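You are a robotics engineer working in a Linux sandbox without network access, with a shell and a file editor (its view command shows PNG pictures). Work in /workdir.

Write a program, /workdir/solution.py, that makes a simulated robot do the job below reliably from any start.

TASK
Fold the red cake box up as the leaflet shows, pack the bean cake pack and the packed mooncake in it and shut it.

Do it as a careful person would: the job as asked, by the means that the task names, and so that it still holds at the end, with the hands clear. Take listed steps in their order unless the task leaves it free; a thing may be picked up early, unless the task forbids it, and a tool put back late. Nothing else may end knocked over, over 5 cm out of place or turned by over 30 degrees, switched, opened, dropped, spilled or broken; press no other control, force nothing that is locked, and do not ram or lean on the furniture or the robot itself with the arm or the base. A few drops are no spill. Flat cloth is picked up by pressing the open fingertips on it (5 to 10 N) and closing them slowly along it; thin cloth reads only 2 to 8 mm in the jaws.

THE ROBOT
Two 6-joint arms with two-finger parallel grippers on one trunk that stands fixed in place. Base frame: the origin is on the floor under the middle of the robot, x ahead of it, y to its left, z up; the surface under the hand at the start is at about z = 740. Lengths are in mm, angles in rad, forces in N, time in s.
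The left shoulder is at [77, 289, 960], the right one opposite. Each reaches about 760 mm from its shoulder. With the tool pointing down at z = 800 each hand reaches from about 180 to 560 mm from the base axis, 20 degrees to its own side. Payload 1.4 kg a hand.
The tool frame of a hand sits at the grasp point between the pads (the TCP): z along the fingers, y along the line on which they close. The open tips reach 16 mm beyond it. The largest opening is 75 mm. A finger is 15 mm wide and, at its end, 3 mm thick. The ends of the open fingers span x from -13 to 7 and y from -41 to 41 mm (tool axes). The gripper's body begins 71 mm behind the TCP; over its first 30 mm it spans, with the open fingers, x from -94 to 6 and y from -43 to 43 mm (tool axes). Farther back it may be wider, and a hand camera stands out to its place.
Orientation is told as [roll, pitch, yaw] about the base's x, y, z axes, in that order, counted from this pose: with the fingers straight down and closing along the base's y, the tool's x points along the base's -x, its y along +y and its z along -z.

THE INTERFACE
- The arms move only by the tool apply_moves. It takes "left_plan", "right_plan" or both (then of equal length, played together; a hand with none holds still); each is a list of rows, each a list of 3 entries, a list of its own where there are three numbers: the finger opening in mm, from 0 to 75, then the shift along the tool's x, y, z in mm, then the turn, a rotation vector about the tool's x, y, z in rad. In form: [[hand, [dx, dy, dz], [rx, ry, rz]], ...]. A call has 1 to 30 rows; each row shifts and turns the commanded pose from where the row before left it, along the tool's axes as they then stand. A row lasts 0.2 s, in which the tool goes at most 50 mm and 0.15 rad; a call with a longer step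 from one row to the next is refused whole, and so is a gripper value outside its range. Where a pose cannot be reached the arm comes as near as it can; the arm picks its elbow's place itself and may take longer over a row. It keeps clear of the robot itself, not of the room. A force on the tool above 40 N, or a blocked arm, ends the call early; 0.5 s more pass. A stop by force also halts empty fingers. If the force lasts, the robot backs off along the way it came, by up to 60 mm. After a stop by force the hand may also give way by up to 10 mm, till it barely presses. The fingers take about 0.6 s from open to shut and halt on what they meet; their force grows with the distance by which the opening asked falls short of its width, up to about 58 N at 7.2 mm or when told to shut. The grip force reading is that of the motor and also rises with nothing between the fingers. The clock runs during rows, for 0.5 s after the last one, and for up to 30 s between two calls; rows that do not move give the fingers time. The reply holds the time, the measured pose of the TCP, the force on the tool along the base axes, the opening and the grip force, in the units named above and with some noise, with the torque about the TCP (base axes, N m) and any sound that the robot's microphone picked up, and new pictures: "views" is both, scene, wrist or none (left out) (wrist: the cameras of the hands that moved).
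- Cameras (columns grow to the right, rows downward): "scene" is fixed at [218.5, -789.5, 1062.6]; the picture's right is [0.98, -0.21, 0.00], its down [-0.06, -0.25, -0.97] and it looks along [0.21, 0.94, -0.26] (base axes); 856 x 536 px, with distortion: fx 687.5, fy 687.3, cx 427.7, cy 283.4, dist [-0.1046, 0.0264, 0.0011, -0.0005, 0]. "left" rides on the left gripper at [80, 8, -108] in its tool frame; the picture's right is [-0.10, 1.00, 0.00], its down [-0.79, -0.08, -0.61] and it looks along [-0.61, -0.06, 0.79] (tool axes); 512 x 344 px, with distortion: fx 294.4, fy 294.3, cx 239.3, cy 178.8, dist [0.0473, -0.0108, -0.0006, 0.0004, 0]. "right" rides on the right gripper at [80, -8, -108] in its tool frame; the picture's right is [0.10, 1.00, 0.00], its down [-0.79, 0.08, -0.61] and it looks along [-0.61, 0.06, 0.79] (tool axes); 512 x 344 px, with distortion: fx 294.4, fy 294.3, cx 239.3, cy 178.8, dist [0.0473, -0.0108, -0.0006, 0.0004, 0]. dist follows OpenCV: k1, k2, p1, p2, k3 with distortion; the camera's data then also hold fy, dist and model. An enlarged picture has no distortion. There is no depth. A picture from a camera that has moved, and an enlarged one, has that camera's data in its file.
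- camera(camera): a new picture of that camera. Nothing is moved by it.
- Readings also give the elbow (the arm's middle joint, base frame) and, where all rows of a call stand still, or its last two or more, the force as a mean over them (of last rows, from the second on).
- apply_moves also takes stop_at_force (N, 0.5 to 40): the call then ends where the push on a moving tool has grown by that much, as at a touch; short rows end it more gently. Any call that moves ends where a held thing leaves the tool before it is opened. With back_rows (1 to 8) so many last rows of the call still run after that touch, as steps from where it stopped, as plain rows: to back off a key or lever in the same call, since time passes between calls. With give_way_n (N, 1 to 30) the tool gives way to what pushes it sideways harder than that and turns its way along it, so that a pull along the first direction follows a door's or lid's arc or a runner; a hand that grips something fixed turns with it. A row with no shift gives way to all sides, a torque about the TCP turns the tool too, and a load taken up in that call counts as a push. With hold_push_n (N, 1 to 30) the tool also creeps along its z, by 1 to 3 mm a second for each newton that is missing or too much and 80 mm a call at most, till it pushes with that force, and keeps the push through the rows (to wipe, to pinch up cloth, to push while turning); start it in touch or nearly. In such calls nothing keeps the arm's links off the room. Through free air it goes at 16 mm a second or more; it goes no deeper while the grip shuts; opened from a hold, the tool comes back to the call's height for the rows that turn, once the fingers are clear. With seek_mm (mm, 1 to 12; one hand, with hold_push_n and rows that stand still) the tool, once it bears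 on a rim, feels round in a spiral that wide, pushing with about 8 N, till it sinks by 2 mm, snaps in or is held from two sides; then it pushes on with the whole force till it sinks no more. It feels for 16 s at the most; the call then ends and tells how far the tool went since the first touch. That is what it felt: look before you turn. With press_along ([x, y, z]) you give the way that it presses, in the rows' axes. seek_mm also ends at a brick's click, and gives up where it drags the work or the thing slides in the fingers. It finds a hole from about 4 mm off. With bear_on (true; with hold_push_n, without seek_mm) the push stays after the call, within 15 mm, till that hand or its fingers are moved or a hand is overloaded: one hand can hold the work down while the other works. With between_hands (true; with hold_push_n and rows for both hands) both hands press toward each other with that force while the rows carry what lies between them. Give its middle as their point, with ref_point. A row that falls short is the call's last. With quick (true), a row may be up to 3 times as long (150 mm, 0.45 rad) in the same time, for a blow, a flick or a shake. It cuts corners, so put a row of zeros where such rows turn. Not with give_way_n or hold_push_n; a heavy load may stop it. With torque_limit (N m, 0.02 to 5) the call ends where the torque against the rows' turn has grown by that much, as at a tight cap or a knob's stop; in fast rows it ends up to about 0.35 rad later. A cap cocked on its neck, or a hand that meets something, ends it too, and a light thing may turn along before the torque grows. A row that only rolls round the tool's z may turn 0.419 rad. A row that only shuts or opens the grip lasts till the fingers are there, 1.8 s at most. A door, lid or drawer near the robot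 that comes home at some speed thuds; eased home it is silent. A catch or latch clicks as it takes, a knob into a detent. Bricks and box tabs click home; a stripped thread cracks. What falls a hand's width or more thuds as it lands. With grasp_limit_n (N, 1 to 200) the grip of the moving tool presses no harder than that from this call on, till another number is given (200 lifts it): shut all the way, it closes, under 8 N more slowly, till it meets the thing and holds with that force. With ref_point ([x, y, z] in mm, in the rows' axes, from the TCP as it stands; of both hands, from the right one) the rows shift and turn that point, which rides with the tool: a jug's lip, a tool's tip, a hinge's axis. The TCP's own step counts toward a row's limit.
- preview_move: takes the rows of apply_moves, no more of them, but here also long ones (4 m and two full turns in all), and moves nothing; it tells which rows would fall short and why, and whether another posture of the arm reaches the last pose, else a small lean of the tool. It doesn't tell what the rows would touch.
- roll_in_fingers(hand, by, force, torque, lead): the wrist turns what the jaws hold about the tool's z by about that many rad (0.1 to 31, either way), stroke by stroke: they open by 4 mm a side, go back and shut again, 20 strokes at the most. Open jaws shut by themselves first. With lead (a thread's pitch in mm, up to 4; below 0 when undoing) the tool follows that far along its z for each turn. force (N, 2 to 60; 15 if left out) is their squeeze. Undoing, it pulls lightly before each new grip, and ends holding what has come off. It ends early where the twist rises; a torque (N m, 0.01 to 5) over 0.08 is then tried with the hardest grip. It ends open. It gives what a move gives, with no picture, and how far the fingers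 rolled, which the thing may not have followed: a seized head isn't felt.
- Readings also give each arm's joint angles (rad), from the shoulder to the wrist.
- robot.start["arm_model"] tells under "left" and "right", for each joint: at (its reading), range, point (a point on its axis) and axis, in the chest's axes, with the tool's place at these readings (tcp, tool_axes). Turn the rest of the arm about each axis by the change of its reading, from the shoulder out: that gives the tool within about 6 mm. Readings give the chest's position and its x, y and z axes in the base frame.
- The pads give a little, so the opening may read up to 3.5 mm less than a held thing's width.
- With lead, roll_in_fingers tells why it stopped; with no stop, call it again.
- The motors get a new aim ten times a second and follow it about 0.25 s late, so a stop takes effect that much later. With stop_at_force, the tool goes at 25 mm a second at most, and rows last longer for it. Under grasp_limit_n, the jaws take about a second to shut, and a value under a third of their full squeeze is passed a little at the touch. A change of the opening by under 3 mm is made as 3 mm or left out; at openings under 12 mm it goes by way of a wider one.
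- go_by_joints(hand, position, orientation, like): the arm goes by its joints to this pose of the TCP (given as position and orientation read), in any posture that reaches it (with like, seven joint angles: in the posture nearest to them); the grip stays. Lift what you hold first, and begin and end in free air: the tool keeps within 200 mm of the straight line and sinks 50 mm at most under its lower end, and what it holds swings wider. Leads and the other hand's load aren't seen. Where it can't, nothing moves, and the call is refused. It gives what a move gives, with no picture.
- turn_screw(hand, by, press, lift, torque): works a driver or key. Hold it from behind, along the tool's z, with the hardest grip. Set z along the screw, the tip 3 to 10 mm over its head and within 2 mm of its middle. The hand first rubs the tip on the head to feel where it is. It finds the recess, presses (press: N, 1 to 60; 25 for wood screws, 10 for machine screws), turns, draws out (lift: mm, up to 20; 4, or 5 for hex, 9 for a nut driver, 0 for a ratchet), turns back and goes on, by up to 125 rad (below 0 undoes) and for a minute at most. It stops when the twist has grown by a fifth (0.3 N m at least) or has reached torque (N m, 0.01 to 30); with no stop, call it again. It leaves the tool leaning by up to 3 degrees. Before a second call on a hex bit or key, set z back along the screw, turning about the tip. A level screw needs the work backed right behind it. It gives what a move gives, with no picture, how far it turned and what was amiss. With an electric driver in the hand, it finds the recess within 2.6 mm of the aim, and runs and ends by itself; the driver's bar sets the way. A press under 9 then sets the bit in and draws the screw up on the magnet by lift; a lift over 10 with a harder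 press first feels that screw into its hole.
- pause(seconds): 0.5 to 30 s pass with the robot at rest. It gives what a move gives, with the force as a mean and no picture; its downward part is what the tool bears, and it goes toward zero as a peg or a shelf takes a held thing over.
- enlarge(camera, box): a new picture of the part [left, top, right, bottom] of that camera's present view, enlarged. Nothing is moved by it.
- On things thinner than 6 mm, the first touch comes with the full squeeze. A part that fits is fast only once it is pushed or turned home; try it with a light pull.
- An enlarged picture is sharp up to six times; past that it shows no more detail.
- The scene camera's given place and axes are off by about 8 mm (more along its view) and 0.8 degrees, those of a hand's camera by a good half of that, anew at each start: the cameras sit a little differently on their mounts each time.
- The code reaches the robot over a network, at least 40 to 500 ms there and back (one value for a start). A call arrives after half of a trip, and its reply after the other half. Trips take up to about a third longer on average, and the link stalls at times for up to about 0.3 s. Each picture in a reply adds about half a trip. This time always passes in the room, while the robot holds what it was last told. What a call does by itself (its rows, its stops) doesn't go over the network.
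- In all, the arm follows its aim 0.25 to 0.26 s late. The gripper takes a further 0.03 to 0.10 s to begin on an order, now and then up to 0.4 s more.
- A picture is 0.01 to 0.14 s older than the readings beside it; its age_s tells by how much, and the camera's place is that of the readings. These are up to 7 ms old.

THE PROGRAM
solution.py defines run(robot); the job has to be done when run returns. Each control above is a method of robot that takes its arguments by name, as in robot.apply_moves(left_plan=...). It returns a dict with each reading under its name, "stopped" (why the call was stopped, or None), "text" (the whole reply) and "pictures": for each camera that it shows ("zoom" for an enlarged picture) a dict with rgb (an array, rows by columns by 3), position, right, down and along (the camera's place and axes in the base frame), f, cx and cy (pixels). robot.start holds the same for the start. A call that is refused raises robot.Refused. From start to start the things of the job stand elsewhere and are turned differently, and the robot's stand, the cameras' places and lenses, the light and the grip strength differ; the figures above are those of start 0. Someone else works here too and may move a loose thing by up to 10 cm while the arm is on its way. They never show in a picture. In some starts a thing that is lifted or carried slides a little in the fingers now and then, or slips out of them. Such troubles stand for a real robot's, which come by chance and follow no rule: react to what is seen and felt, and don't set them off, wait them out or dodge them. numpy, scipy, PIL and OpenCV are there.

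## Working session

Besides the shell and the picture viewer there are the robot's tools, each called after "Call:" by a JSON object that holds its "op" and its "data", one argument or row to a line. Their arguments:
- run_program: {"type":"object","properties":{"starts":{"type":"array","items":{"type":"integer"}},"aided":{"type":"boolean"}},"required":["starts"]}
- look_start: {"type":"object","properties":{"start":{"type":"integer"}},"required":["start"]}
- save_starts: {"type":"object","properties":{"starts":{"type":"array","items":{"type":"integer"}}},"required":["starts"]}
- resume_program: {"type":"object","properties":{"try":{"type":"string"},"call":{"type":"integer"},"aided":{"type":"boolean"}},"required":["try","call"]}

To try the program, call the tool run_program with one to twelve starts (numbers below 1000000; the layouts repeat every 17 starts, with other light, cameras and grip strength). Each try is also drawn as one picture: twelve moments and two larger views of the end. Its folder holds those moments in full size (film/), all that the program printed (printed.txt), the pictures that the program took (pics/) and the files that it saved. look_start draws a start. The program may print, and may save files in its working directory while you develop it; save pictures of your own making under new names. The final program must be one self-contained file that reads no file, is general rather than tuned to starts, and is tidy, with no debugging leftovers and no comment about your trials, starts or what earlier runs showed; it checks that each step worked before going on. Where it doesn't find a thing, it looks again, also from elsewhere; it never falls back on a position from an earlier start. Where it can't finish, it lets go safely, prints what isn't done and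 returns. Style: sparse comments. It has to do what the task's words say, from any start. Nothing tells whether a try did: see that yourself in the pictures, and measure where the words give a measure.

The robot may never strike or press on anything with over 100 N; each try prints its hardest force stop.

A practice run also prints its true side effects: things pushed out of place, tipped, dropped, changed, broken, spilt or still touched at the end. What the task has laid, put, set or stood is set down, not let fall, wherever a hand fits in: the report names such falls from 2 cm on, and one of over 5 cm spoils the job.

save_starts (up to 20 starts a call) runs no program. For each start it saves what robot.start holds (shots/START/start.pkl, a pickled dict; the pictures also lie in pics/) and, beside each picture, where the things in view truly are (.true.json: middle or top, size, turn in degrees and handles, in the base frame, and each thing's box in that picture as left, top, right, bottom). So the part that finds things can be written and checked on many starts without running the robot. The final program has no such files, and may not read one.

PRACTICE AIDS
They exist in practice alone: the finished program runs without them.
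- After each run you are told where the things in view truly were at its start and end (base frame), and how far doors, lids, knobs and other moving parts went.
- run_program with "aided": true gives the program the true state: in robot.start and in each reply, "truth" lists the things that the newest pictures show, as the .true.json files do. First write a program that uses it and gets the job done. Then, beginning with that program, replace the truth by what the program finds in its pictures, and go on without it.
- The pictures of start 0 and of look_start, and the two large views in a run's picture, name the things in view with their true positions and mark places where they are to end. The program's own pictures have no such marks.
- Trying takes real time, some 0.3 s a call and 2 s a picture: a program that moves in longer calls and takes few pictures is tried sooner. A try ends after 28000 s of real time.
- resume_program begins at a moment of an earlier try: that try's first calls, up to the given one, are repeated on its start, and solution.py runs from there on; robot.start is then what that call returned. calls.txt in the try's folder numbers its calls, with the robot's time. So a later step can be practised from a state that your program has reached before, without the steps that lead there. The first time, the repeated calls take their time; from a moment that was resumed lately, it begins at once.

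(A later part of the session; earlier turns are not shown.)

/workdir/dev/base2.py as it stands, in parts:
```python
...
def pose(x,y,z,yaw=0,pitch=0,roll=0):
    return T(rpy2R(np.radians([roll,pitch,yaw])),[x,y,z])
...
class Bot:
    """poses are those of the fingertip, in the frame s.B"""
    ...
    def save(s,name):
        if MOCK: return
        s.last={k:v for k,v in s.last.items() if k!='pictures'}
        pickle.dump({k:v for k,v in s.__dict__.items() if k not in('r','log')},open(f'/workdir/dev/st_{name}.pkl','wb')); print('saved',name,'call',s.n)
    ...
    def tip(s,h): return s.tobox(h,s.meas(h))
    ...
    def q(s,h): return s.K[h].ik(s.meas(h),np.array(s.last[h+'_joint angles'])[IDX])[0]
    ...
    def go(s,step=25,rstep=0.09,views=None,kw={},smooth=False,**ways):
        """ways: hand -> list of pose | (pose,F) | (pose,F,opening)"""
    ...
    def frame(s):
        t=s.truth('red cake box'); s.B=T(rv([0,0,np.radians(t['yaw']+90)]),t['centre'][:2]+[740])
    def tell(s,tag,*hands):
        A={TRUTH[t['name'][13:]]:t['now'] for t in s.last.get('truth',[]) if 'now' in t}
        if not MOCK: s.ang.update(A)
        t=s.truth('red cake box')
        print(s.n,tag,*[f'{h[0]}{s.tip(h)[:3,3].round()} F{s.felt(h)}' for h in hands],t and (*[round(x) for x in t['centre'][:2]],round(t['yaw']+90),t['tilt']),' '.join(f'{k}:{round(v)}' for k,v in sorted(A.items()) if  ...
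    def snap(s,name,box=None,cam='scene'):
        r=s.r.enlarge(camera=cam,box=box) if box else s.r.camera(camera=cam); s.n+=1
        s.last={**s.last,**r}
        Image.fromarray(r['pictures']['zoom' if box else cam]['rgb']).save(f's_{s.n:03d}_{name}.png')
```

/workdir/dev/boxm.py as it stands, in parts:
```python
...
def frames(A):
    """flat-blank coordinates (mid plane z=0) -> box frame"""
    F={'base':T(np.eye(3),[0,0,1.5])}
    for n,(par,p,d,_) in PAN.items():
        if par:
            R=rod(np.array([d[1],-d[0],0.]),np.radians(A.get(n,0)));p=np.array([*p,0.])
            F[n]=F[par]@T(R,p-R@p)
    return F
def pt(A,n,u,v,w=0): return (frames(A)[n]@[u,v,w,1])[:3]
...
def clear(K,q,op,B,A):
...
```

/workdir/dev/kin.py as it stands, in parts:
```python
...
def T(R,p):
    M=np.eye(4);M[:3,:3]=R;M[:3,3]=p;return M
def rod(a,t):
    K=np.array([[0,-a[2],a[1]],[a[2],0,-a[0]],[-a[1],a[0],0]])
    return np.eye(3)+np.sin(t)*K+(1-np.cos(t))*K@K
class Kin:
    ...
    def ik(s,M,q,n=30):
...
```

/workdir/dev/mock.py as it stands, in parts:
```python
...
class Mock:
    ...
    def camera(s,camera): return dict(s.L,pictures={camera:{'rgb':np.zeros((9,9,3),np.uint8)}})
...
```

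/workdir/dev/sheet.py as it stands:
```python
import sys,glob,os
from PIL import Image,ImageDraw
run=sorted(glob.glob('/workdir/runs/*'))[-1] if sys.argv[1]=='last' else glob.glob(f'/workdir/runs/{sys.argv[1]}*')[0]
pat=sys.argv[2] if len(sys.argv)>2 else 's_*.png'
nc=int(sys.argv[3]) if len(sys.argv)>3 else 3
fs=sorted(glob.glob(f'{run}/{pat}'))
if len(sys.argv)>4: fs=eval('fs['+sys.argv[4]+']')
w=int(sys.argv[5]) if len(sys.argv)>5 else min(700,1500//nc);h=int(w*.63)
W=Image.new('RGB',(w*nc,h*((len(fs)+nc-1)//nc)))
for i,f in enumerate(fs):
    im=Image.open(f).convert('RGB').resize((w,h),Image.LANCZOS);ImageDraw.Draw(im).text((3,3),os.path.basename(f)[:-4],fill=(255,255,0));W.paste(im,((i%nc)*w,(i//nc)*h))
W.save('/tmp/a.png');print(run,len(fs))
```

Call:
{"op": "resume_program", "data": {
  "try": "027_start11",
  "call": 17,
  "aided": true
}}

```text
start 11: the program ran to its end; ended at 95 s after 17 calls; force stops 0; side effects: gift right side is still touched; picture: runs/031_start11/film.png
truly, at the start (base frame, mm): red cake box middle [298.0, -2.0, 741.0], turned -90.0 degrees; bean cake pack middle [460.0, -225.0, 750.0], turned -129.0 degrees; red cake box inside top [302.0, -2.0, 743.0], turned -90.0 degrees; packed mooncake middle [354.0, -341.0, 751.0], turned 140.0 degrees; red cake box left inner wall middle [296.0, 195.0, 741.0], turned to 0.0 degrees (shut 90.0, open 0.0); red cake box right inner wall middle [299.0, -198.0, 741.0], turned to 0.0 degrees (shut 90.0, open 0.0); red cake box right wall top middle [299.0, -161.0, 741.0], turned to 0.0 degrees (shut 90.0, open 0.0); red cake box left wall top middle [296.0, 158.0, 741.0], turned to 0.0 degrees (shut 90.0, open 0.0); red cake box right outer wall middle [298.0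, -124.0, 741.0], turned to 0.0 degrees (shut 90.0, open 0.0); red cake box right back ear middle [393.0, -113.0, 741.0], turned to 0.0 degrees (shut 90.0, open 0.0); red cake box left outer wall middle [297.0, 121.0, 741.0], turned to 0.0 degrees (shut 90.0, open 0.0); red cake box right front ear middle [204.0, -115.0, 741.0], turned to -0.0 degrees (shut 90.0, open 0.0); red cake box left back ear middle [391.0, 112.0, 741.0], turned to 0.0 degrees (shut 90.0, open 0.0); red cake box left front ear middle [202.0, 110.0, 741.0], turned to -0.0 degrees (shut 90.0, open 0.0); red cake box right lid wing middle [488.0, -103.0, 741.0], turned to 0.0 degrees (shut 90.0, open 0.0); red cake box left lid wing middle [487.0, 102.0, 741.0], turned to 0.0 degrees (shut 90.0, open 0.0)
truly, at the end (base frame, mm): red cake box middle [332.0, -2.0, 742.0], turned -83.0 degrees; bean cake pack middle [460.0, -225.0, 750.0], turned -129.0 degrees; red cake box inside top [336.0, -1.0, 743.0], turned -83.0 degrees; packed mooncake middle [354.0, -341.0, 751.0], turned 140.0 degrees; red cake box right wall top middle [351.0, -160.0, 742.0], turned to 1.1 degrees (shut 90.0, open 0.0); red cake box right inner wall middle [355.0, -197.0, 742.0], turned to 0.0 degrees (shut 90.0, open 0.0); red cake box right outer wall middle [346.0, -123.0, 741.0], turned to -0.0 degrees (shut 90.0, open 0.0); red cake box left lid wing middle [489.0, 116.0, 812.0], turned to 34.4 degrees (shut 90.0, open 0.0); red cake box right back ear middle [435.0, -103.0, 757.0], turned to 1.2 degrees (shut 90.0, open 0.0); red cake box right front ear middle [252.0, -124.0, 742.0], turned to 1.3 degrees (shut 90.0, open 0.0); red cake box left back ear middle [408.0, 121.0, 756.0], turned to -0.0 degrees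 (shut 90.0, open 0.0); red cake box left wall top middle [313.0, 157.0, 742.0], turned to -0.6 degrees (shut 90.0, open 0.0); red cake box left inner wall middle [308.0, 194.0, 742.0], turned to -0.5 degrees (shut 90.0, open 0.0); red cake box left outer wall middle [317.0, 120.0, 742.0], turned to 0.5 degrees (shut 90.0, open 0.0); red cake box back wall middle [423.0, 9.0, 757.0], turned to 26.8 degrees (shut 90.0, open 0.0); red cake box front wall middle [237.0, -13.0, 742.0], turned to -0.0 degrees (shut 90.0, open 0.0)
truly, parts that move: red cake box left inner wall turns from 90 (shut) to 0 (open) degrees: 0 at the start, -0.5 to 0 on the way, -0.5 at the end; red cake box right inner wall turns from 90 (shut) to 0 (open) degrees: 0 at the start, 0 to 0 on the way, 0 at the end; red cake box right wall top turns from 90 (shut) to 0 (open) degrees: 0 at the start, 0 to 2.3 on the way, 1.1 at the end; red cake box left wall top turns from 90 (shut) to 0 (open) degrees: 0 at the start, -0.6 to 0 on the way, -0.6 at the end; red cake box right outer wall turns from 90 (shut) to 0 (open) degrees: 0 at the start, 0 to 2.1 on the way, -0 at the end; red cake box right back ear turns from 90 (shut) to 0 (open) degrees: 0 at the start, -0.2 to 1.2 on the way, 1.2 at the end; red cake box left outer wall turns from 90 (shut) to 0 (open) degrees: 0 at the start, -0.3 to 0.5 on the way, 0.5 at the end; red cake box right front ear turns from 90 (shut) to 0 (open) degrees: -0 at the start, -0 to 2 on the way, 1.3 at the end
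19 drag r[ 60. -33.   3.] F[ 0.4 -0.  -8.5] (350, -1, 1, 0) back:30 lwing:26
20  (350, -1, 1, 0) back:30 lwing:26
22 110 l[19. 86. 90.] F[-0.8 -3.4 -1.2] (332, -2, 7, 4) back:64 lid:2 lwing:49 rout:2 rtop:2
23 135 l[-9. 62. 56.] F[-1.1 -3.3 -3.1] (332, -2, 7, 2) back:56 lwing:82 rfe:2 rout:2
24 rest l[132.  91.  89.] F[-0.2  1.1  1.3] (332, -2, 7, 0) back:27 lwing:35
25 155 l[-20.  61.  27.] F[-0.2 -2.2 -3.2] (332, -2, 7, 0) back:27
26 rest l[105.  91. 103.] F[-0.6  1.8  2.1] (332, -2, 7, 0) back:27 lwing:34
27 168 l[-14.  62.   8.] F[-0.3 -1.6 -3.3] (332, -2, 7, 0) back:27
29 rest l[ 96.  90. 108.] F[-0.5  1.7  1.8] (332, -2, 7, 0) back:27 lwing:34
30 176 l[-5. 60.  7.] F[ 0.3 -3.8 -7.7] (332, -2, 7, 0) back:27
32 rest l[ 86.  91. 110.] F[-0.2  1.1  1.5] (332, -2, 7, 0) back:27 lwing:34
33 rest l[ 86. 170. 110.] F[-0.   1.4  2.3] (332, -2, 7, 0) back:27 lwing:34
saved a2 call 34
```

```bash
cd /workdir; cat > dev/steps.py <<'E'
from base2 import *
import base2
UPV=np.array([0,0,1.])
def cs(a): return np.cos(np.radians(a)),np.sin(np.radians(a))
def look(b,tag='',mock=None):
    b.last={**b.last,**b.r.camera(camera='scene')};b.n+=1
    if base2.MOCK:
        if mock is not None: b.B=T(np.eye(3),[*mock,740])
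    else: b.frame()
    b.tell(tag)
def edge_lift(b,h,p,out,L,yaw,name,amax=50,fp=6,ft=2,lean=5,pitch=0,op=75,leave=True):
    out=np.array([*out,0.]);P=np.array([*p,0.]);s=np.sign(out@[-np.sin(np.radians(yaw)),np.cos(np.radians(yaw)),0])
    O=T(np.eye(3),[0,-op/2*s,0]);Oi=np.linalg.inv(O);R=rod(np.cross(out,UPV),np.radians(-lean))@pose(0,0,0,yaw,pitch)[:3,:3]
    def at(r,z): return T(R,P+r*out+z*UPV)@O
    def now(): q=(b.tip(h)@Oi)[:3,3]-P;return np.array([q@out,q[2]])
    b.go(**{h:[(at(10,50),None,op),at(9,12)]})
    b.go(**{h:[at(8,3),(at(8,0),-3*UPV)]},step=6);z0=now()[1];print(name,'down',now(),end=' ')
    b.go(**{h:[(at(-3,z0),-3*UPV-3*out),(None,-3*UPV-7*out)]},step=4);r0,z1=now();print('edge',now())
    def arc(a,d=0):
        c,sn=cs(a);return at(r0-L+(L+d)*c,z1+(L+d)*sn),-fp*(c*out+sn*UPV)+min(a/19,1)*ft*(c*UPV-sn*out),None,{name:a}
    b.go(**{h:[arc(a) for a in np.linspace(0,amax,int(amax/6)+2)]},step=8);b.tell('lifted',h)
    if leave: b.go(**{h:[arc(amax,5)[0],arc(amax,18)[0],(at(r0+12,z1+(L+18)*cs(amax)[1]),None,None,{name:amax*.4})]},step=10)
def lid_arc(a,r=135,v=55,F=1.2):
    c,s=cs(a);return pose(61.5+r*c,v,r*s,0,0,np.interp(a,[40,80,130,170],[-58,-45,-45,-30])),np.array([-s,0,c])*F,None,{'back':a+4}
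def raise_lid(b):
    H1=lambda z:pose(195,-45,z,0,-10,45)
    b.go(left=(pose(198,110,70,0,-12),None,75),right=(H1(40),None,0))
    b.go(right=[H1(4),(None,[0,0,-12])],step=10,views='scene')
    edge_lift(b,'left',(198,133),(0,1),56,0,'lwing',pitch=-12)
    HOLD=lambda z:pose(-30,-30,z,90,-30)
    W=lambda v,z,r=-58:pose(198,v,z,0,0,r)
    b.go(right=[H1(10),H1(50),HOLD(50)],left=[(W(170,70,-30),None,0),W(160,40),W(150,15)])
    b.go(right=[HOLD(6),(None,[0,0,-12])],left=[W(140,6),W(135,5)],step=10);b.tell('ready','left')
    b.ang['lwing']=50
    b.go(left=[(W(100,5),[0,-1,0]),(W(80,8),[0,-1,0]),(W(55,14),[0,-1,0])],step=8);b.tell('under','left')
    b.go(left=[lid_arc(a) for a in range(10,96,10)],step=12);b.tell('up','left')
    b.go(left=[lid_arc(a,F=0)[:3]+({'back':max(a+4,42)},) for a in(70,50,33)]+[lid_arc(33,v=160)[0],pose(120,200,130,0,0,-30)]);b.tell('rest')
    return HOLD
def slide(b,h,M,d,F=8):
    d=np.array([*d,0.]);f=d/np.linalg.norm(d)*F*.5-F*UPV;N=T(np.eye(3),d)@M
    b.go(**{h:[(M,-F*UPV),(M,f),(N,f),(N,-F*UPV),N,T(np.eye(3),50*UPV)@N]},step=12)
def overfold_back(b,amax=176):
    H2=lambda z:pose(0,-150,z,0,0,25)
    a0=b.ang['back']-12;b.ang['lwing']=50
    hold=lambda w:w[:1]+(None,None,{'back':max(w[3]['back'],a0+12)})
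    b.go(right=[H2(50),H2(6),(None,[0,0,-12])],left=[hold(lid_arc(a0,115,v)) for v in(160,100,55)])
    rr=lambda a:np.interp(a,[60,90,120,165],[115,125,125,66])
    b.go(left=[lid_arc(a,rr(a)) for a in np.arange(a0+12,121,10)],step=12);b.tell(120,'left')
    b.go(left=[lid_arc(a,rr(a),F=2) for a in np.arange(130,161,10)],step=12);b.tell(160,'left')
    b.go(left=[lid_arc(a,rr(a),F=4) for a in(168,amax)],step=12);b.tell(amax,'left');b.snap('over')
    b.go(left=[lid_arc(a,90,F=0) for a in np.arange(165,74,-10)]+[lid_arc(75,90,170)[0]],step=15);b.tell('rest','left')
    b.go(right=[H2(6),H2(60)])
E
cat > solution.py <<'E'
import sys; sys.path.insert(0,'/workdir/dev')
from steps import *
def run(robot):
    b=Bot(robot); b.frame()
    HOLD=raise_lid(b)
    slide(b,'right',HOLD(3),(75,0)); look(b,'slid',(355,0)); b.save('a1')
    overfold_back(b); look(b,'over'); b.snap('rest'); b.save('a2')
E
python3 dev/mock.py 11
```

```text
!! run:5 raise_:35 | l fing-lwing -1
!! run:5 raise_:36 | l fing-lid -1, l fing-lwing -1
!! run:5 raise_:37 | l fing-lid -1, l fing-lwing -1
!! run:7 overfo:46 | l body-lwing 0, l fing-lid -1, l fing-lwing -1
!! run:7 overfo:48 | l fing-lid -1, l fing-lwing -1, l body-lwing 0
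!! run:7 overfo:51 | l fing-lid -1, l fing-lwing -1, l body-lwing 1
calls 19 time 61
```

Call:
{"op": "run_program", "data": {
  "starts": [11],
  "aided": true
}}

```text
start 11: the program ran to its end; ended at 69 s after 23 calls; force stops 0; side effects: none; picture: runs/032_start11/film.png
truly, at the start (base frame, mm): red cake box middle [298.0, -2.0, 741.0], turned -90.0 degrees; bean cake pack middle [460.0, -225.0, 750.0], turned -129.0 degrees; red cake box inside top [302.0, -2.0, 743.0], turned -90.0 degrees; packed mooncake middle [354.0, -341.0, 751.0], turned 140.0 degrees; red cake box left inner wall middle [296.0, 195.0, 741.0], turned to 0.0 degrees (shut 90.0, open 0.0); red cake box right inner wall middle [299.0, -198.0, 741.0], turned to 0.0 degrees (shut 90.0, open 0.0); red cake box right wall top middle [299.0, -161.0, 741.0], turned to 0.0 degrees (shut 90.0, open 0.0); red cake box left wall top middle [296.0, 158.0, 741.0], turned to 0.0 degrees (shut 90.0, open 0.0); red cake box right outer wall middle [298.0, -124.0, 741.0], turned to 0.0 degrees (shut 90.0, open 0.0); red cake box right back ear middle [393.0, -113.0, 741.0], turned to 0.0 degrees (shut 90.0, open 0.0); red cake box left outer wall middle [297.0, 121.0, 741.0], turned to 0.0 degrees (shut 90.0, open 0.0); red cake box right front ear middle [204.0, -115.0, 741.0], turned to -0.0 degrees (shut 90.0, open 0.0); red cake box left back ear middle [391.0, 112.0, 741.0], turned to 0.0 degrees (shut 90.0, open 0.0); red cake box left front ear middle [202.0, 110.0, 741.0], turned to -0.0 degrees (shut 90.0, open 0.0); red cake box right lid wing middle [488.0, -103.0, 741.0], turned to 0.0 degrees (shut 90.0, open 0.0); red cake box left lid wing middle [487.0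, 102.0, 741.0], turned to 0.0 degrees (shut 90.0, open 0.0)
truly, at the end (base frame, mm): red cake box middle [343.0, 2.0, 742.0], turned -89.0 degrees; bean cake pack middle [460.0, -225.0, 750.0], turned -129.0 degrees; red cake box inside top [347.0, 2.0, 743.0], turned -89.0 degrees; packed mooncake middle [354.0, -341.0, 751.0], turned 140.0 degrees; red cake box right wall top middle [347.0, -158.0, 742.0], turned to 1.0 degrees (shut 90.0, open 0.0); red cake box right outer wall middle [346.0, -121.0, 741.0], turned to -0.0 degrees (shut 90.0, open 0.0); red cake box right inner wall middle [348.0, -195.0, 742.0], turned to 0.1 degrees (shut 90.0, open 0.0); red cake box left lid wing middle [416.0, 103.0, 870.0], turned to 26.5 degrees (shut 90.0, open 0.0); red cake box left back ear middle [412.0, 116.0, 773.0], turned to -7.3 degrees (shut 90.0, open 0.0); red cake box right back ear middle [418.0, -109.0, 773.0], turned to -7.3 degrees (shut 90.0, open 0.0); red cake box right lid wing middle [433.0, -99.0, 867.0], turned to 0.0 degrees (shut 90.0, open 0.0); red cake box right front ear middle [252.0, -113.0, 742.0], turned to 1.2 degrees (shut 90.0, open 0.0); red cake box left wall top middle [339.0, 161.0, 742.0], turned to -0.2 degrees (shut 90.0, open 0.0); red cake box left inner wall middle [338.0, 198.0, 742.0], turned to -0.3 degrees (shut 90.0, open 0.0); red cake box left outer wall middle [340.0, 124.0, 742.0], turned to 0.3 degrees (shut 90.0, open 0.0); red cake box lid middle [430.0, 4.0, 867.0], turned to 1.3 degrees (shut 90.0, open 0.0)
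truly, parts that move: red cake box left inner wall turns from 90 (shut) to 0 (open) degrees: 0 at the start, -0.3 to 0 on the way, -0.3 at the end; red cake box right inner wall turns from 90 (shut) to 0 (open) degrees: 0 at the start, 0 to 0.1 on the way, 0.1 at the end; red cake box right wall top turns from 90 (shut) to 0 (open) degrees: 0 at the start, 0 to 1 on the way, 1 at the end; red cake box left wall top turns from 90 (shut) to 0 (open) degrees: 0 at the start, -0.2 to 0 on the way, -0.2 at the end; red cake box right outer wall turns from 90 (shut) to 0 (open) degrees: 0 at the start, 0 to 0.1 on the way, -0 at the end; red cake box right back ear turns from 90 (shut) to 0 (open) degrees: 0 at the start, -16.2 to 0 on the way, -7.3 at the end; red cake box left outer wall turns from 90 (shut) to 0 (open) degrees: 0 at the start, 0 to 0.6 on the way, 0.3 at the end; red cake box right front ear turns from 90 (shut) to 0 (open) degrees: -0 at the start, -0 to 1.2 on the way, 1.2 at the end
lwing down [7.  0.8] edge [-4.1  1.3]
6 lifted l[195.  79.  42.] F[-0.5 -6.4 -0. ] (298, -2, 0, 0) lwing:40
9 ready l[199. 136.   9.] F[ 0.7 -1.9 -0.8] (298, -2, 0, 0) lwing:16
10 under l[208.  62.  14.] F[-1.4 -3.7 -1. ] (302, -6, -4, 0) lwing:51
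11 up l[ 73.  63. 131.] F[-2.7 -4.4 -1.6] (304, -8, -6, 0) back:92 lid:3 lwing:25
12 rest (304, -8, -6, 0) back:37 lwing:24
14 slid (356, 1, -3, 0) back:34 lwing:24
saved a1 call 14
16 120 l[ 13.  58. 109.] F[-1.4 -0.7  0.6] (344, 2, 1, 0) back:110 lid:3 lwing:27
17 160 l[-0. 39. 51.] F[ -0.4  -0.8 -10.1] (343, 2, 1, 0) back:140 lbe:-6 lwing:27 rbe:-6
18 176 l[-3. 39. 45.] F[  1.4  -5.9 -20.9] (343, 2, 1, 0) back:144 lbe:-14 lwing:27 rbe:-14
20 rest l[ 86. 171.  87.] F[0.1 0.5 0.9] (343, 2, 1, 0) lbe:-7 lwing:26 rbe:-7
22 over (343, 2, 1, 0) lbe:-7 lwing:26 rbe:-7
saved a2 call 23
```

```bash
cd /workdir
python3 - <<'E'
s=open('dev/steps.py').read()
s=s.replace("HOLD=lambda z:pose(-30,-30,z,90,-30)","HOLD=lambda z:pose(25,-20,z,90,-30)")
s=s.replace("for a in range(10,96,10)]","for a in range(10,81,10)]").replace("max(a+4,42)},) for a in(70,50,33)]+[lid_arc(33,v=160)[0]","max(a+4,35)},) for a in(60,40,25)]+[lid_arc(25,v=160)[0]")
i=s.index("def overfold_back")
s=s[:i]+'''def front_wall(b):
    H3=lambda z:pose(42,-10,z,0,0,35)
    b.go(left=(pose(-95,45,90,-90,-10),None,75),right=H3(50))
    b.go(right=[H3(5),(None,[0,0,-12])],step=10,views='scene')
    edge_lift(b,'left',(-129.3,45),(-1,0),68,-90,'front',amax=65,fp=7,ft=2.5,pitch=-10);b.tell('set')
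    a0=b.ang['front']
    def arc(a,F=2.5):
        c,s=cs(a);k=np.interp(a,[70,100],[20,0]);r=np.interp(a,[70,100],[68,52]);F*=a>a0+5
        return pose(-61.5-r*c-5*s,45,max(r*s-k,6)+1.5-4*min(c,0),-90,-25),np.array([s,0,c])*F,0,{'front':max(a,a0)}
    P=arc(a0)[0];S=lambda du,dz:T(np.eye(3),[du,0,dz])@P
    b.go(left=[(S(-18,50),None,0),S(-18,0)]);b.go(left=[arc(a) for a in np.arange(a0,91,10)],step=8);b.tell(90,'left')
    b.go(left=[arc(a,3.5) for a in np.arange(100,131,10)],step=8);b.tell(130,'left')
    b.go(left=[arc(a,5) for a in(138,145)],step=8);b.tell(145,'left')
    b.go(left=[arc(a,0) for a in(130,110,90,78)]+[arc(66,0)[0],pose(-90,45,100,-90,-25)],step=12);b.tell('rest','left')
    b.go(right=[H3(6),H3(100)])
def overfold_back(b):
    H2=lambda z:pose(0,-150,z,0,0,25)
    a0=b.ang['back']-12;b.ang['lwing']=50
    hold=lambda w:w[:1]+(None,None,{'back':max(w[3]['back'],a0+12)})
    b.go(right=H2(100),left=pose(100,200,130,0,0,-40))
    b.go(right=[H2(50),H2(6),(None,[0,0,-12])],left=[hold(lid_arc(a0,115,v)) for v in(160,100,55)],views='scene')
    rr=lambda a:np.interp(a,[60,90,110,140],[115,125,125,90])
    b.go(left=[lid_arc(a,rr(a)) for a in np.arange(a0+12,121,10)],step=12);b.tell(120,'left')
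    b.go(left=[lid_arc(130,rr(130),F=2),lid_arc(140,90,F=4),lid_arc(145,90,F=4)],step=12);b.tell(145,'left')
    b.go(left=[lid_arc(a,90,F=0)[:3]+({'back':max(78,a+4)},) for a in np.arange(135,64,-10)]+[lid_arc(65,90,170)[0]],step=15);b.ang['lwing']=26;b.tell('rest','left')
    b.go(right=[H2(6),H2(100)])
def ear(b,h,s,f,emax=145):
    """s: +1 left, -1 right; f: +1 back, -1 front"""
    n=('l' if s>0 else 'r')+('be' if f>0 else 'fe');w='back' if f>0 else 'front';a=b.ang.get(w,78)
    def arc(e,d=5,F=0,r=45,dz=0):
        p=pt({w:a,n:e},n,f*(61.5+30),s*(85+r),-d);nn=frames({w:a,n:e})[n][:3,2]
        return pose(*(p+dz*UPV),-90*s,-45,s*np.interp(e,[20,110],[0,20])*(f>0)*-1*0+ROLL(e)*s),nn*F,0,{n:max(e,0)}
    ROLL=lambda e:np.interp(e,[10,110],[0,22]) if f>0 else 0
    b.go(**{h:[arc(0,20,r=90,dz=60),arc(0,20,r=90),arc(0,18)]},views='scene')
    b.go(**{h:[arc(e,F=1.2) for e in range(0,91,15)]},step=10);b.tell(n+' 90',h)
    b.go(**{h:[arc(e,F=1.5) for e in range(105,emax,15)]+[arc(emax,F=2.5)]},step=10);b.tell(n,h)
    b.go(**{h:[arc(e) for e in range(130,69,-15)]+[arc(70,25)[0],arc(70,40,dz=70)[0]]},step=15);b.tell('rest',h)
'''
open('dev/steps.py','w').write(s)
E
cat > solution.py <<'E'
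import sys; sys.path.insert(0,'/workdir/dev')
from steps import *
def run(robot):
    b=Bot(robot); b.frame()
    HOLD=raise_lid(b)
    slide(b,'right',HOLD(3),(75,0)); look(b,'slid',(355,0)); b.save('a1')
    front_wall(b); look(b,'front'); b.snap('front'); b.save('a2')
    overfold_back(b); look(b,'over'); b.snap('back'); b.save('a3')
    H4=lambda z:pose(0,-30,z,90,-30)
    b.go(right=[pose(0,-150,110,90,-30),H4(60)],left=pose(60,220,110,-90,-45));b.go(right=[H4(5),(None,[0,0,-12])])
    ear(b,'left',1,1); ear(b,'left',1,-1); look(b,'ears'); b.snap('ears'); b.save('a4')
E
python3 dev/mock.py 11
```

```text
!! run:5 raise_:35 | l fing-lwing -1
!! run:5 raise_:36 | l fing-lid -1, l fing-lwing -1
!! run:5 raise_:37 | l fing-lid -1, l fing-lwing -1
!! run:6 slide:41 | r fing-back -1, r fing-lid -1
!! run:7 front_:45 | r body-rwing 0, r fing-lid 0
!! run:7 front_:52 | left body 1, l fing-front -1
!! run:7 front_:55 | l fing-front -1
!! run:7 front_:56 | r fing-lid 1, r body-rwing -1
!! run:8 overfo:62 | l body-lwing -1, l fing-lid -1, l fing-lwing -1
!! run:8 overfo:64 | l fing-lid -1, l fing-lwing -1, l body-lwing 0
!! run:8 overfo:66 | l fing-lid -1, l fing-lwing -1, l body-lwing 1
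!! run:11 ear:75 | l fing-lwing -1, l body-lwing 0
!! run:11 ear:76 | l fing-lbe 1, l fing-lwing -1, l body-lwing -1, l fing-lfe 1
calls 42 time 120
```

```bash
cd /workdir; cat > /tmp/r2.py <<'E'
import sys,pickle,itertools; sys.path.insert(0,'/workdir/dev')
from base2 import *
st=pickle.load(open('shots/11/start.pkl','rb'));K=Kin(st,'left');B=T(np.eye(3),[350,0,740])
for wing in(26,0):
 for yaw,pi,ro in[(-90,-45,0),(-90,-45,15),(-90,-55,15),(-70,-45,10),(-110,-45,10),(0,-15,-45),(0,-25,-50),(-30,-30,-35),(-45,-40,-20),(60,25,-30)]:
  o=[]
  for e in(-10,0,20,45,70,100,140):
    A=dict(back=78,front=78,lwing=wing,lbe=e);p=pt(A,'lbe',61.5+30,85+47,-5)
    q,er=K.ik(B@pose(*p,yaw,pi,ro)@TTi,K.q0,60)
    if er>1 or (q<K.rng[:,0]).any() or (q>K.rng[:,1]).any(): o.append('X');continue
    c=clear(K,q,0,B,A);k=min((k for k in c if k[1]!='lbe'),key=c.get);o.append(f'{k[0]}-{k[1]}:{c[k]:.0f}')
  print(wing,yaw,pi,ro,*o)
E
python3 /tmp/r2.py
```

```text
26 -90 -45 0 fing-lwing:-1 fing-lwing:-1 fing-lwing:-1 fing-lwing:-1 body-lwing:-1 body-lwing:-1 body-lwing:-1
26 -90 -45 15 fing-lwing:-1 fing-lwing:-1 fing-lwing:0 body-lwing:12 body-lwing:21 body-lwing:21 body-lwing:8
26 -90 -55 15 fing-lwing:10 cam-table:12 fing-lwing:14 fing-lwing:19 cam-table:22 cam-lin:20 body-lwing:8
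26 -70 -45 10 fing-lwing:-1 fing-lwing:-1 fing-lwing:2 body-lwing:10 body-lwing:20 body-lwing:28 body-lwing:22
26 -110 -45 10 fing-lwing:-1 fing-lwing:0 fing-lwing:-1 body-lwing:-0 body-lwing:1 body-lwing:-1 body-lwing:-1
26 0 -15 -45 tip-lout:24 tip-lout:23 tip-lout:26 body-lwing:24 body-lwing:8 fing-lwing:-1 j6-lwing:-15
26 0 -25 -50 tip-table:23 tip-lout:22 tip-lout:25 fing-lwing:28 fing-lwing:11 body-lwing:-1 body-lwing:-1
26 -30 -30 -35 tip-table:23 body-lwing:21 body-lwing:11 body-lwing:-1 body-lwing:-1 body-lwing:-1 j6-lwing:-23
26 -45 -40 -20 body-lwing:-1 body-lwing:1 fing-lwing:-1 fing-lwing:-1 body-lwing:-1 body-lwing:-0 body-lwing:-1
26 60 25 -30 tip-table:24 tip-lout:25 tip-lout:26 body-lwing:29 body-lwing:26 body-lwing:17 body-lwing:-0
0 -90 -45 0 body-lwing:-1 body-lwing:-1 body-lwing:0 body-lwing:9 body-lwing:18 body-lwing:19 body-lwing:3
0 -90 -45 15 fing-lwing:-1 body-lwing:5 body-lwing:19 tip-lout:29 tip-lout:31 tip-base:32 body-lwing:28
0 -90 -55 15 fing-lwing:8 cam-table:12 cam-table:16 cam-table:19 cam-table:22 cam-lin:20 cam-lin:17
0 -70 -45 10 fing-lwing:0 fing-lwing:1 body-lwing:16 tip-lout:29 tip-lout:31 tip-base:32 tip-back:29
0 -110 -45 10 body-lwing:-1 body-lwing:-1 body-lwing:5 body-lwing:16 body-lwing:19 body-lwing:15 body-lwing:-1
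0 0 -15 -45 tip-lout:24 tip-lout:23 tip-lout:26 fing-lwing:17 body-lwing:3 body-lwing:-1 fing-lwing:-1
0 0 -25 -50 tip-table:23 tip-lout:22 tip-lout:25 fing-lwing:21 fing-lwing:17 fing-lwing:7 fing-lwing:-1
0 -30 -30 -35 body-lwing:5 body-lwing:2 fing-lwing:-1 fing-lwing:-0 fing-lwing:-1 fing-lwing:-1 fing-lwing:-1
0 -45 -40 -20 fing-lwing:-1 fing-lwing:-1 fing-lwing:0 fing-lwing:2 body-lwing:2 body-lwing:1 body-lwing:-1
0 60 25 -30 tip-table:24 tip-lout:25 tip-lout:26 tip-lout:30 tip-lout:33 tip-base:34 body-lwing:11
```

```bash
cd /workdir; python3 - <<'E'
s=open('dev/steps.py').read()
s=s.replace("H3=lambda z:pose(42,-10,z,0,0,35)","H3=lambda z:pose(35,-10,z,0,-10,35)")
s=s.replace("""        return pose(*(p+dz*UPV),-90*s,-45,s*np.interp(e,[20,110],[0,20])*(f>0)*-1*0+ROLL(e)*s),nn*F,0,{n:max(e,0)}
    ROLL=lambda e:np.interp(e,[10,110],[0,22]) if f>0 else 0
""","""        t=np.interp(e,[60,130],[0,1]);o=(s*(60+15*t),25-5*t,-s*(30+2*t)) if f>0 else (-90*s,-35,0)
        return pose(*(p+dz*UPV),*o),nn*F,0,{n:max(e,0)}
""").replace("S(-18,50),None,0),S(-18,0)","S(-15,50),None,0),S(-15,0)")
open('dev/steps.py','w').write(s)
s=open('solution.py').read()
s=s.replace("left=pose(60,220,110,-90,-45)","left=pose(60,220,110,60,25,-30)").replace("ear(b,'left',1,1); ear","ear(b,'left',1,1); b.go(left=[pose(0,170,130,0,0,-20),pose(-80,180,110,-90,-35)]); ear")
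open('solution.py','w').write(s)
E
python3 dev/mock.py 11 2>&1 | tail -n +5
```

```text
!! run:7 front_:52 | l fing-front -1
!! run:7 front_:55 | l fing-front -1
!! run:7 front_:56 | r cam-front 5
!! run:8 overfo:62 | l body-lwing -1, l fing-lid -1, l fing-lwing -1
!! run:8 overfo:64 | l fing-lid -1, l fing-lwing -1, l body-lwing 0
!! run:8 overfo:66 | l fing-lid -1, l fing-lwing -1, l body-lwing 1
!! run:11 ear:75 | l fing-lbe 0
!! run:11 ear:76 | l fing-lbe 0, l fing-lfe 0
calls 44 time 127
```

Call:
{"op": "run_program", "data": {
  "starts": [11],
  "aided": true
}}

```text
start 11: the program crashed; ended at 64 s after 22 calls; force stops 0; side effects: gift is still touched; picture: runs/033_start11/film.png
truly, at the start (base frame, mm): red cake box middle [298.0, -2.0, 741.0], turned -90.0 degrees; bean cake pack middle [460.0, -225.0, 750.0], turned -129.0 degrees; red cake box inside top [302.0, -2.0, 743.0], turned -90.0 degrees; packed mooncake middle [354.0, -341.0, 751.0], turned 140.0 degrees; red cake box left inner wall middle [296.0, 195.0, 741.0], turned to 0.0 degrees (shut 90.0, open 0.0); red cake box right inner wall middle [299.0, -198.0, 741.0], turned to 0.0 degrees (shut 90.0, open 0.0); red cake box right wall top middle [299.0, -161.0, 741.0], turned to 0.0 degrees (shut 90.0, open 0.0); red cake box left wall top middle [296.0, 158.0, 741.0], turned to 0.0 degrees (shut 90.0, open 0.0); red cake box right outer wall middle [298.0, -124.0, 741.0], turned to 0.0 degrees (shut 90.0, open 0.0); red cake box right back ear middle [393.0, -113.0, 741.0], turned to 0.0 degrees (shut 90.0, open 0.0); red cake box left outer wall middle [297.0, 121.0, 741.0], turned to 0.0 degrees (shut 90.0, open 0.0); red cake box right front ear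 middle [204.0, -115.0, 741.0], turned to -0.0 degrees (shut 90.0, open 0.0); red cake box left back ear middle [391.0, 112.0, 741.0], turned to 0.0 degrees (shut 90.0, open 0.0); red cake box left front ear middle [202.0, 110.0, 741.0], turned to -0.0 degrees (shut 90.0, open 0.0); red cake box right lid wing middle [488.0, -103.0, 741.0], turned to 0.0 degrees (shut 90.0, open 0.0); red cake box left lid wing middle [487.0, 102.0, 741.0], turned to 0.0 degrees (shut 90.0, open 0.0)
truly, at the end (base frame, mm): red cake box middle [368.0, 3.0, 741.0], turned -98.0 degrees; red cake box inside top [372.0, 2.0, 743.0], turned -98.0 degrees; packed mooncake middle [354.0, -341.0, 751.0], turned 140.0 degrees; red cake box back wall middle [459.0, -9.0, 757.0], turned to 27.2 degrees (shut 90.0, open 0.0); red cake box front wall middle [273.0, 15.0, 742.0], turned to 0.2 degrees (shut 90.0, open 0.0); red cake box right outer wall middle [352.0, -119.0, 742.0], turned to 0.0 degrees (shut 90.0, open 0.0); red cake box right back ear middle [443.0, -121.0, 756.0], turned to 0.0 degrees (shut 90.0, open 0.0); red cake box left front ear middle [289.0, 127.0, 742.0], turned to 0.0 degrees (shut 90.0, open 0.0); red cake box right wall top middle [347.0, -156.0, 742.0], turned to -0.0 degrees (shut 90.0, open 0.0); red cake box right front ear middle [260.0, -96.0, 742.0], turned to 0.0 degrees (shut 90.0, open 0.0); red cake box left outer wall middle [384.0, 124.0, 742.0], turned to 0.0 degrees (shut 90.0, open 0.0); red cake box left back ear middle [473.0, 102.0, 756.0], turned to 0.0 degrees (shut 90.0, open 0.0); red cake box lid middle [542.0, -20.0, 800.0], turned to -0.5 degrees (shut 90.0, open 0.0); red cake box right lid wing middle [529.0, -122.0, 800.0], turned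 to 0.0 degrees (shut 90.0, open 0.0); red cake box right inner wall middle [342.0, -192.0, 742.0], turned to -0.0 degrees (shut 90.0, open 0.0); red cake box left wall top middle [389.0, 161.0, 742.0], turned to 0.0 degrees (shut 90.0, open 0.0)
truly, parts that move: red cake box left inner wall turns from 90 (shut) to 0 (open) degrees: 0 at the start, 0 to 0 on the way, -0 at the end; red cake box right inner wall turns from 90 (shut) to 0 (open) degrees: 0 at the start, 0 to 0 on the way, -0 at the end; red cake box right wall top turns from 90 (shut) to 0 (open) degrees: 0 at the start, 0 to 0 on the way, -0 at the end; red cake box left wall top turns from 90 (shut) to 0 (open) degrees: 0 at the start, 0 to 0 on the way, 0 at the end; red cake box right outer wall turns from 90 (shut) to 0 (open) degrees: 0 at the start, 0 to 0 on the way, 0 at the end; red cake box right back ear turns from 90 (shut) to 0 (open) degrees: 0 at the start, 0 to 0 on the way, 0 at the end; red cake box left outer wall turns from 90 (shut) to 0 (open) degrees: 0 at the start, 0 to 0 on the way, 0 at the end; red cake box right front ear turns from 90 (shut) to 0 (open) degrees: -0 at the start, -0 to -0 on the way, 0 at the end
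lwing down [6.5 1.1] edge [-4.   1.4]
6 lifted l[195.  79.  42.] F[-0.5 -6.5 -0.1] (298, -2, 0, 0) lwing:40
9 ready l[199. 136.   7.] F[ 0.7 -2.  -1. ] (298, -2, 0, 0) lwing:16
10 under l[209.  65.  14.] F[-0.5 -5.2 -1.3] (299, -3, -4, 0) lwing:52
11 up l[ 99.  68. 121.] F[-4.2 -3.4  0.5] (299, -3, -4, 0) back:77 lwing:37 tuck:-2
12 rest (299, -3, -4, 0) back:30 lwing:25
14 slid (354, 2, 0, 0) back:27 lwing:25
saved a1 call 14
front down [8.6 3.1] edge [-6.6  3.4]
20 lifted l[-21.  42.  66.] F[-0.2  0.1 -0.4] (368, 3, -8, 0) back:27
21 set (368, 3, -8, 0) back:27
Traceback (most recent call last):
  File "solution.py", line 7, in run
    front_wall(b); look(b,'front'); b.snap('front'); b.save('a2')
    ~~~~~~~~~~^^^
  File "/workdir/dev/steps.py", line 52, in front_wall
    b.go(left=[(S(-15,50),None,0),S(-15,0)]);b.go(left=[arc(a) for a in np.arange(a0,91,10)],step=8);b.tell(90,'left')
    ~~~~^^^^^^^^^^^^^^^^^^^^^^^^^^^^^^^^^^^^
  File "/workdir/dev/base2.py", line 88, in go
    return s.run(paths,views,**kw)
           ~~~~~^^^^^^^^^^^^^^^^^^
  File "/workdir/dev/base2.py", line 63, in run
    if bad: raise Short(bad)
            ^^^^^^^^^^^^^^^^
base2.Short: ["left hand out of reach, approached as far as the arm can: row 4 (row 4: the arm would meet the robot's body; short by 14.0 mm and 0.07 rad)"]
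```

```bash
cd /workdir; python3 dev/sheet.py last 's_*.png' 2
```

```text
Traceback (most recent call last):
AttributeError: '_idat' object has no attribute 'fileno'

During handling of the above exception, another exception occurred:

Traceback (most recent call last):
  File "/workdir/dev/sheet.py", line 12, in <module>
    W.save('/tmp/a.png');print(run,len(fs))
    ~~~~~~^^^^^^^^^^^^^^
ValueError: cannot write empty image
```

View /tmp/a.png

```bash
cd /workdir; python3 - <<'E'
s=open('dev/steps.py').read()
s=s.replace("def look(b,","""def work(b,h,L,N=12,k=.5,**kw):
    \"\"\"h moves along L while the other hand holds the box down and pushes back\"\"\"
    g='left' if h=='right' else 'right';L=[w if isinstance(w,tuple) else (w,None) for w in L]
    b.go(**{h:L,g:[(None,-N*UPV-(0 if w[1] is None else k*np.array(w[1])*[1,1,0])) for w in L]},**kw)
def look(b,""")
s=s.replace("b.go(**{h:[(at(-3,z0),-3*UPV-3*out),(None,-3*UPV-7*out)]},step=4)","work(b,h,[(at(-3,z0),-3*UPV-3*out),(None,-3*UPV-7*out)],step=4)")
s=s.replace("b.go(**{h:[arc(a) for a in np.linspace(0,amax,int(amax/6)+2)]},step=8)","work(b,h,[arc(a) for a in np.linspace(0,amax,int(amax/6)+2)],step=8)")
s=s.replace("b.go(**{h:[arc(amax,5)[0],arc(amax,18)[0],(at(r0+12,z1+(L+18)*cs(amax)[1]),None,None,{name:amax*.4})]},step=10)","work(b,h,[arc(amax,5)[0],arc(amax,18)[0],(at(r0+12,z1+(L+18)*cs(amax)[1]),None,None,{name:amax*.4})],step=10)")
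s=s.replace("lean=5,","lean=8,")
s=s.replace("b.go(left=[arc(a) for a in np.arange(a0,91,10)],step=8)","work(b,'left',[arc(a) for a in np.arange(a0,91,10)],step=8)")
s=s.replace("b.go(left=[arc(a,3.5) for a in np.arange(100,131,10)],step=8)","work(b,'left',[arc(a,3.5) for a in np.arange(100,131,10)],step=8)")
s=s.replace("b.go(left=[arc(a,5) for a in(138,145)],step=8)","work(b,'left',[arc(a,5) for a in(138,145)],step=8)")
s=s.replace("b.go(left=[arc(a,0) for a in(130,110,90,78)]+[arc(66,0)[0],pose(-90,45,100,-90,-25)],step=12)","work(b,'left',[arc(a,0) for a in(130,110,90,78)]+[arc(66,0)[0],pose(-95,45,100,-90,-25)],step=12)")
s=s.replace("b.go(left=[(W(100,5),[0,-1,0]),(W(80,8),[0,-1,0]),(W(55,14),[0,-1,0])],step=8)","work(b,'left',[(W(100,5),[0,-1,0]),(W(80,8),[0,-2,0]),(W(55,14),[0,-3,0])],k=1.3,step=8)")
open('dev/steps.py','w').write(s)
s=open('solution.py').read()
s=s.replace("(75,0)); look(b,'slid',(355,0))","(100,0)); look(b,'slid',(372,0))")
open('solution.py','w').write(s)
s=open('dev/sheet.py').read()
s=s.replace("w=int(sys.argv[5])","if not fs: sys.exit('no pictures')\nw=int(sys.argv[5])")
open('dev/sheet.py','w').write(s)
E
python3 dev/mock.py 11 2>&1 | tail -n +5
```

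```text
!! run:7 front_:56 work:8 | l fing-front -1
!! run:7 front_:57 work:8 | r cam-front 1, r cam-rfe 3
!! run:7 front_:59 work:8 | l fing-front -1
!! run:7 front_:60 | r cam-front 5
!! run:8 overfo:66 | l body-lwing -1, l fing-lid -1, l fing-lwing -1
!! run:8 overfo:68 | l fing-lid -1, l fing-lwing -1, l body-lwing 0
!! run:8 overfo:70 | l fing-lid -1, l fing-lwing -1, l body-lwing 1
!! run:11 ear:79 | l fing-lbe 0
!! run:11 ear:80 | l fing-lbe 0, l fing-lfe 0
calls 44 time 128
```

```bash
cd /workdir; sed -i 's/H3=lambda z:pose(35,-10,z,0,-10,35)/H3=lambda z:pose(33,-10,z,0,-5,30)/' dev/steps.py; python3 dev/mock.py 11 2>&1 | grep front_
```

```text
!! run:7 front_:56 work:8 | l fing-front -1
!! run:7 front_:59 work:8 | l fing-front -1
```

Call:
{"op": "run_program", "data": {
  "starts": [11],
  "aided": true
}}

```text
start 11: the program crashed; ended at 65 s after 22 calls; force stops 0; side effects: gift is still touched; picture: runs/034_start11/film.png
truly, at the start (base frame, mm): red cake box middle [298.0, -2.0, 741.0], turned -90.0 degrees; bean cake pack middle [460.0, -225.0, 750.0], turned -129.0 degrees; red cake box inside top [302.0, -2.0, 743.0], turned -90.0 degrees; packed mooncake middle [354.0, -341.0, 751.0], turned 140.0 degrees; red cake box left inner wall middle [296.0, 195.0, 741.0], turned to 0.0 degrees (shut 90.0, open 0.0); red cake box right inner wall middle [299.0, -198.0, 741.0], turned to 0.0 degrees (shut 90.0, open 0.0); red cake box right wall top middle [299.0, -161.0, 741.0], turned to 0.0 degrees (shut 90.0, open 0.0); red cake box left wall top middle [296.0, 158.0, 741.0], turned to 0.0 degrees (shut 90.0, open 0.0); red cake box right outer wall middle [298.0, -124.0, 741.0], turned to 0.0 degrees (shut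 90.0, open 0.0); red cake box right back ear middle [393.0, -113.0, 741.0], turned to 0.0 degrees (shut 90.0, open 0.0); red cake box left outer wall middle [297.0, 121.0, 741.0], turned to 0.0 degrees (shut 90.0, open 0.0); red cake box right front ear middle [204.0, -115.0, 741.0], turned to -0.0 degrees (shut 90.0, open 0.0); red cake box left back ear middle [391.0, 112.0, 741.0], turned to 0.0 degrees (shut 90.0, open 0.0); red cake box left front ear middle [202.0, 110.0, 741.0], turned to -0.0 degrees (shut 90.0, open 0.0); red cake box right lid wing middle [488.0, -103.0, 741.0], turned to 0.0 degrees (shut 90.0, open 0.0); red cake box left lid wing middle [487.0, 102.0, 741.0], turned to 0.0 degrees (shut 90.0, open 0.0)
truly, at the end (base frame, mm): red cake box middle [375.0, 3.0, 741.0], turned -92.0 degrees; bean cake pack middle [460.0, -225.0, 750.0], turned -129.0 degrees; red cake box inside top [379.0, 3.0, 743.0], turned -92.0 degrees; red cake box back wall middle [467.0, 0.0, 757.0], turned to 27.1 degrees (shut 90.0, open 0.0); red cake box front wall middle [280.0, 6.0, 742.0], turned to 0.1 degrees (shut 90.0, open 0.0); red cake box right outer wall middle [371.0, -119.0, 742.0], turned to 0.0 degrees (shut 90.0, open 0.0); red cake box left front ear middle [285.0, 119.0, 742.0], turned to 0.0 degrees (shut 90.0, open 0.0); red cake box right back ear middle [462.0, -113.0, 756.0], turned to 0.0 degrees (shut 90.0, open 0.0); red cake box right wall top middle [370.0, -157.0, 742.0], turned to 0.0 degrees (shut 90.0, open 0.0); red cake box left outer wall middle [380.0, 125.0, 742.0], turned to 0.0 degrees (shut 90.0, open 0.0); red cake box right front ear middle [277.0, -106.0, 742.0], turned to 0.1 degrees (shut 90.0, open 0.0); red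 cake box left back ear middle [470.0, 112.0, 756.0], turned to 0.0 degrees (shut 90.0, open 0.0); red cake box lid middle [551.0, -4.0, 799.0], turned to -0.6 degrees (shut 90.0, open 0.0); red cake box right inner wall middle [368.0, -194.0, 742.0], turned to 0.0 degrees (shut 90.0, open 0.0); red cake box right lid wing middle [548.0, -106.0, 799.0], turned to 0.1 degrees (shut 90.0, open 0.0); red cake box left wall top middle [381.0, 163.0, 742.0], turned to 0.0 degrees (shut 90.0, open 0.0)
truly, parts that move: red cake box left inner wall turns from 90 (shut) to 0 (open) degrees: 0 at the start, 0 to 0 on the way, 0 at the end; red cake box right inner wall turns from 90 (shut) to 0 (open) degrees: 0 at the start, 0 to 0 on the way, 0 at the end; red cake box right wall top turns from 90 (shut) to 0 (open) degrees: 0 at the start, 0 to 0 on the way, 0 at the end; red cake box left wall top turns from 90 (shut) to 0 (open) degrees: 0 at the start, 0 to 0 on the way, 0 at the end; red cake box right outer wall turns from 90 (shut) to 0 (open) degrees: 0 at the start, 0 to 0.1 on the way, 0 at the end; red cake box right back ear turns from 90 (shut) to 0 (open) degrees: 0 at the start, 0 to 0 on the way, 0 at the end; red cake box left outer wall turns from 90 (shut) to 0 (open) degrees: 0 at the start, 0 to 0 on the way, 0 at the end; red cake box right front ear turns from 90 (shut) to 0 (open) degrees: -0 at the start, -0 to 0.1 on the way, 0.1 at the end
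lwing down [8.4 1.5] edge [-3.8  1.8]
6 lifted l[194.  82.  41.] F[-1.1 -6.   2.8] (298, -2, 0, 0) lwing:35
9 ready l[198. 135.   8.] F[ 0.3 -1.4 -0.6] (297, -2, 0, 0) lwing:12
10 under l[203.  56.  13.] F[-0.3 -4.4 -0.6] (301, -1, -6, 0) back:2 lwing:52
11 up l[100.  68. 121.] F[-4.4 -3.2  1.4] (298, 0, -5, 0) back:77 lwing:39
12 rest (298, 0, -5, 0) back:30 lwing:25
14 slid (369, 3, 1, 0) back:27 lwing:25
saved a1 call 14
front down [8.6 3. ] edge [-3.2  3.3]
20 lifted l[-25.  44.  69.] F[-0.4  0.1 -0.2] (375, 3, -2, 0) back:27
21 set (375, 3, -2, 0) back:27
Traceback (most recent call last):
  File "solution.py", line 7, in run
    front_wall(b); look(b,'front'); b.snap('front'); b.save('a2')
    ~~~~~~~~~~^^^
  File "/workdir/dev/steps.py", line 56, in front_wall
    b.go(left=[(S(-15,50),None,0),S(-15,0)]);work(b,'left',[arc(a) for a in np.arange(a0,91,10)],step=8);b.tell(90,'left')
    ~~~~^^^^^^^^^^^^^^^^^^^^^^^^^^^^^^^^^^^^
  File "/workdir/dev/base2.py", line 88, in go
    return s.run(paths,views,**kw)
           ~~~~~^^^^^^^^^^^^^^^^^^
  File "/workdir/dev/base2.py", line 63, in run
    if bad: raise Short(bad)
            ^^^^^^^^^^^^^^^^
base2.Short: ["left hand out of reach, approached as far as the arm can: row 5 (row 5: the arm would meet the robot's body; short by 30.0 mm and 0.017 rad)"]
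```

```bash
cd /workdir; python3 - <<'E'
s=open('dev/steps.py').read()
s=s.replace("op=75,leave=True):","op=75,leave=True,watch=None):")
s=s.replace("    work(b,h,[arc(a) for a in np.linspace(0,amax","""    if watch:
        for a in watch[0]:
            work(b,h,[arc(a)],step=4);b.snap(f'a{a}',watch[1],h);b.tell(a,h)
        return
    work(b,h,[arc(a) for a in np.linspace(0,amax""")
s=s.replace("b.go(left=[(S(-15,50),None,0),S(-15,0)])","b.go(left=[(None,None,0),None,None,S(-15,50),S(-15,0)])")
open('dev/steps.py','w').write(s)
E
cp solution.py dev/exp_main.py
cat > solution.py <<'E'
import sys; sys.path.insert(0,'/workdir/dev')
from steps import *
def run(robot):
    b=Bot(robot,'a1')
    H3=lambda z:pose(33,-10,z,0,-5,30)
    b.go(left=(pose(-95,45,90,-90,-10),None,75),right=H3(50))
    b.go(right=[H3(5),(None,[0,0,-12])],step=10,views='scene')
    edge_lift(b,'left',(-129.3,45),(-1,0),68,-90,'front',amax=65,fp=7,ft=2.5,pitch=-10,watch=([0,4,8,12,16,20,25,30,36],[110,120,230,200]))
E
python3 dev/mock.py 11 a1
```

```text
calls 14 time 19
```

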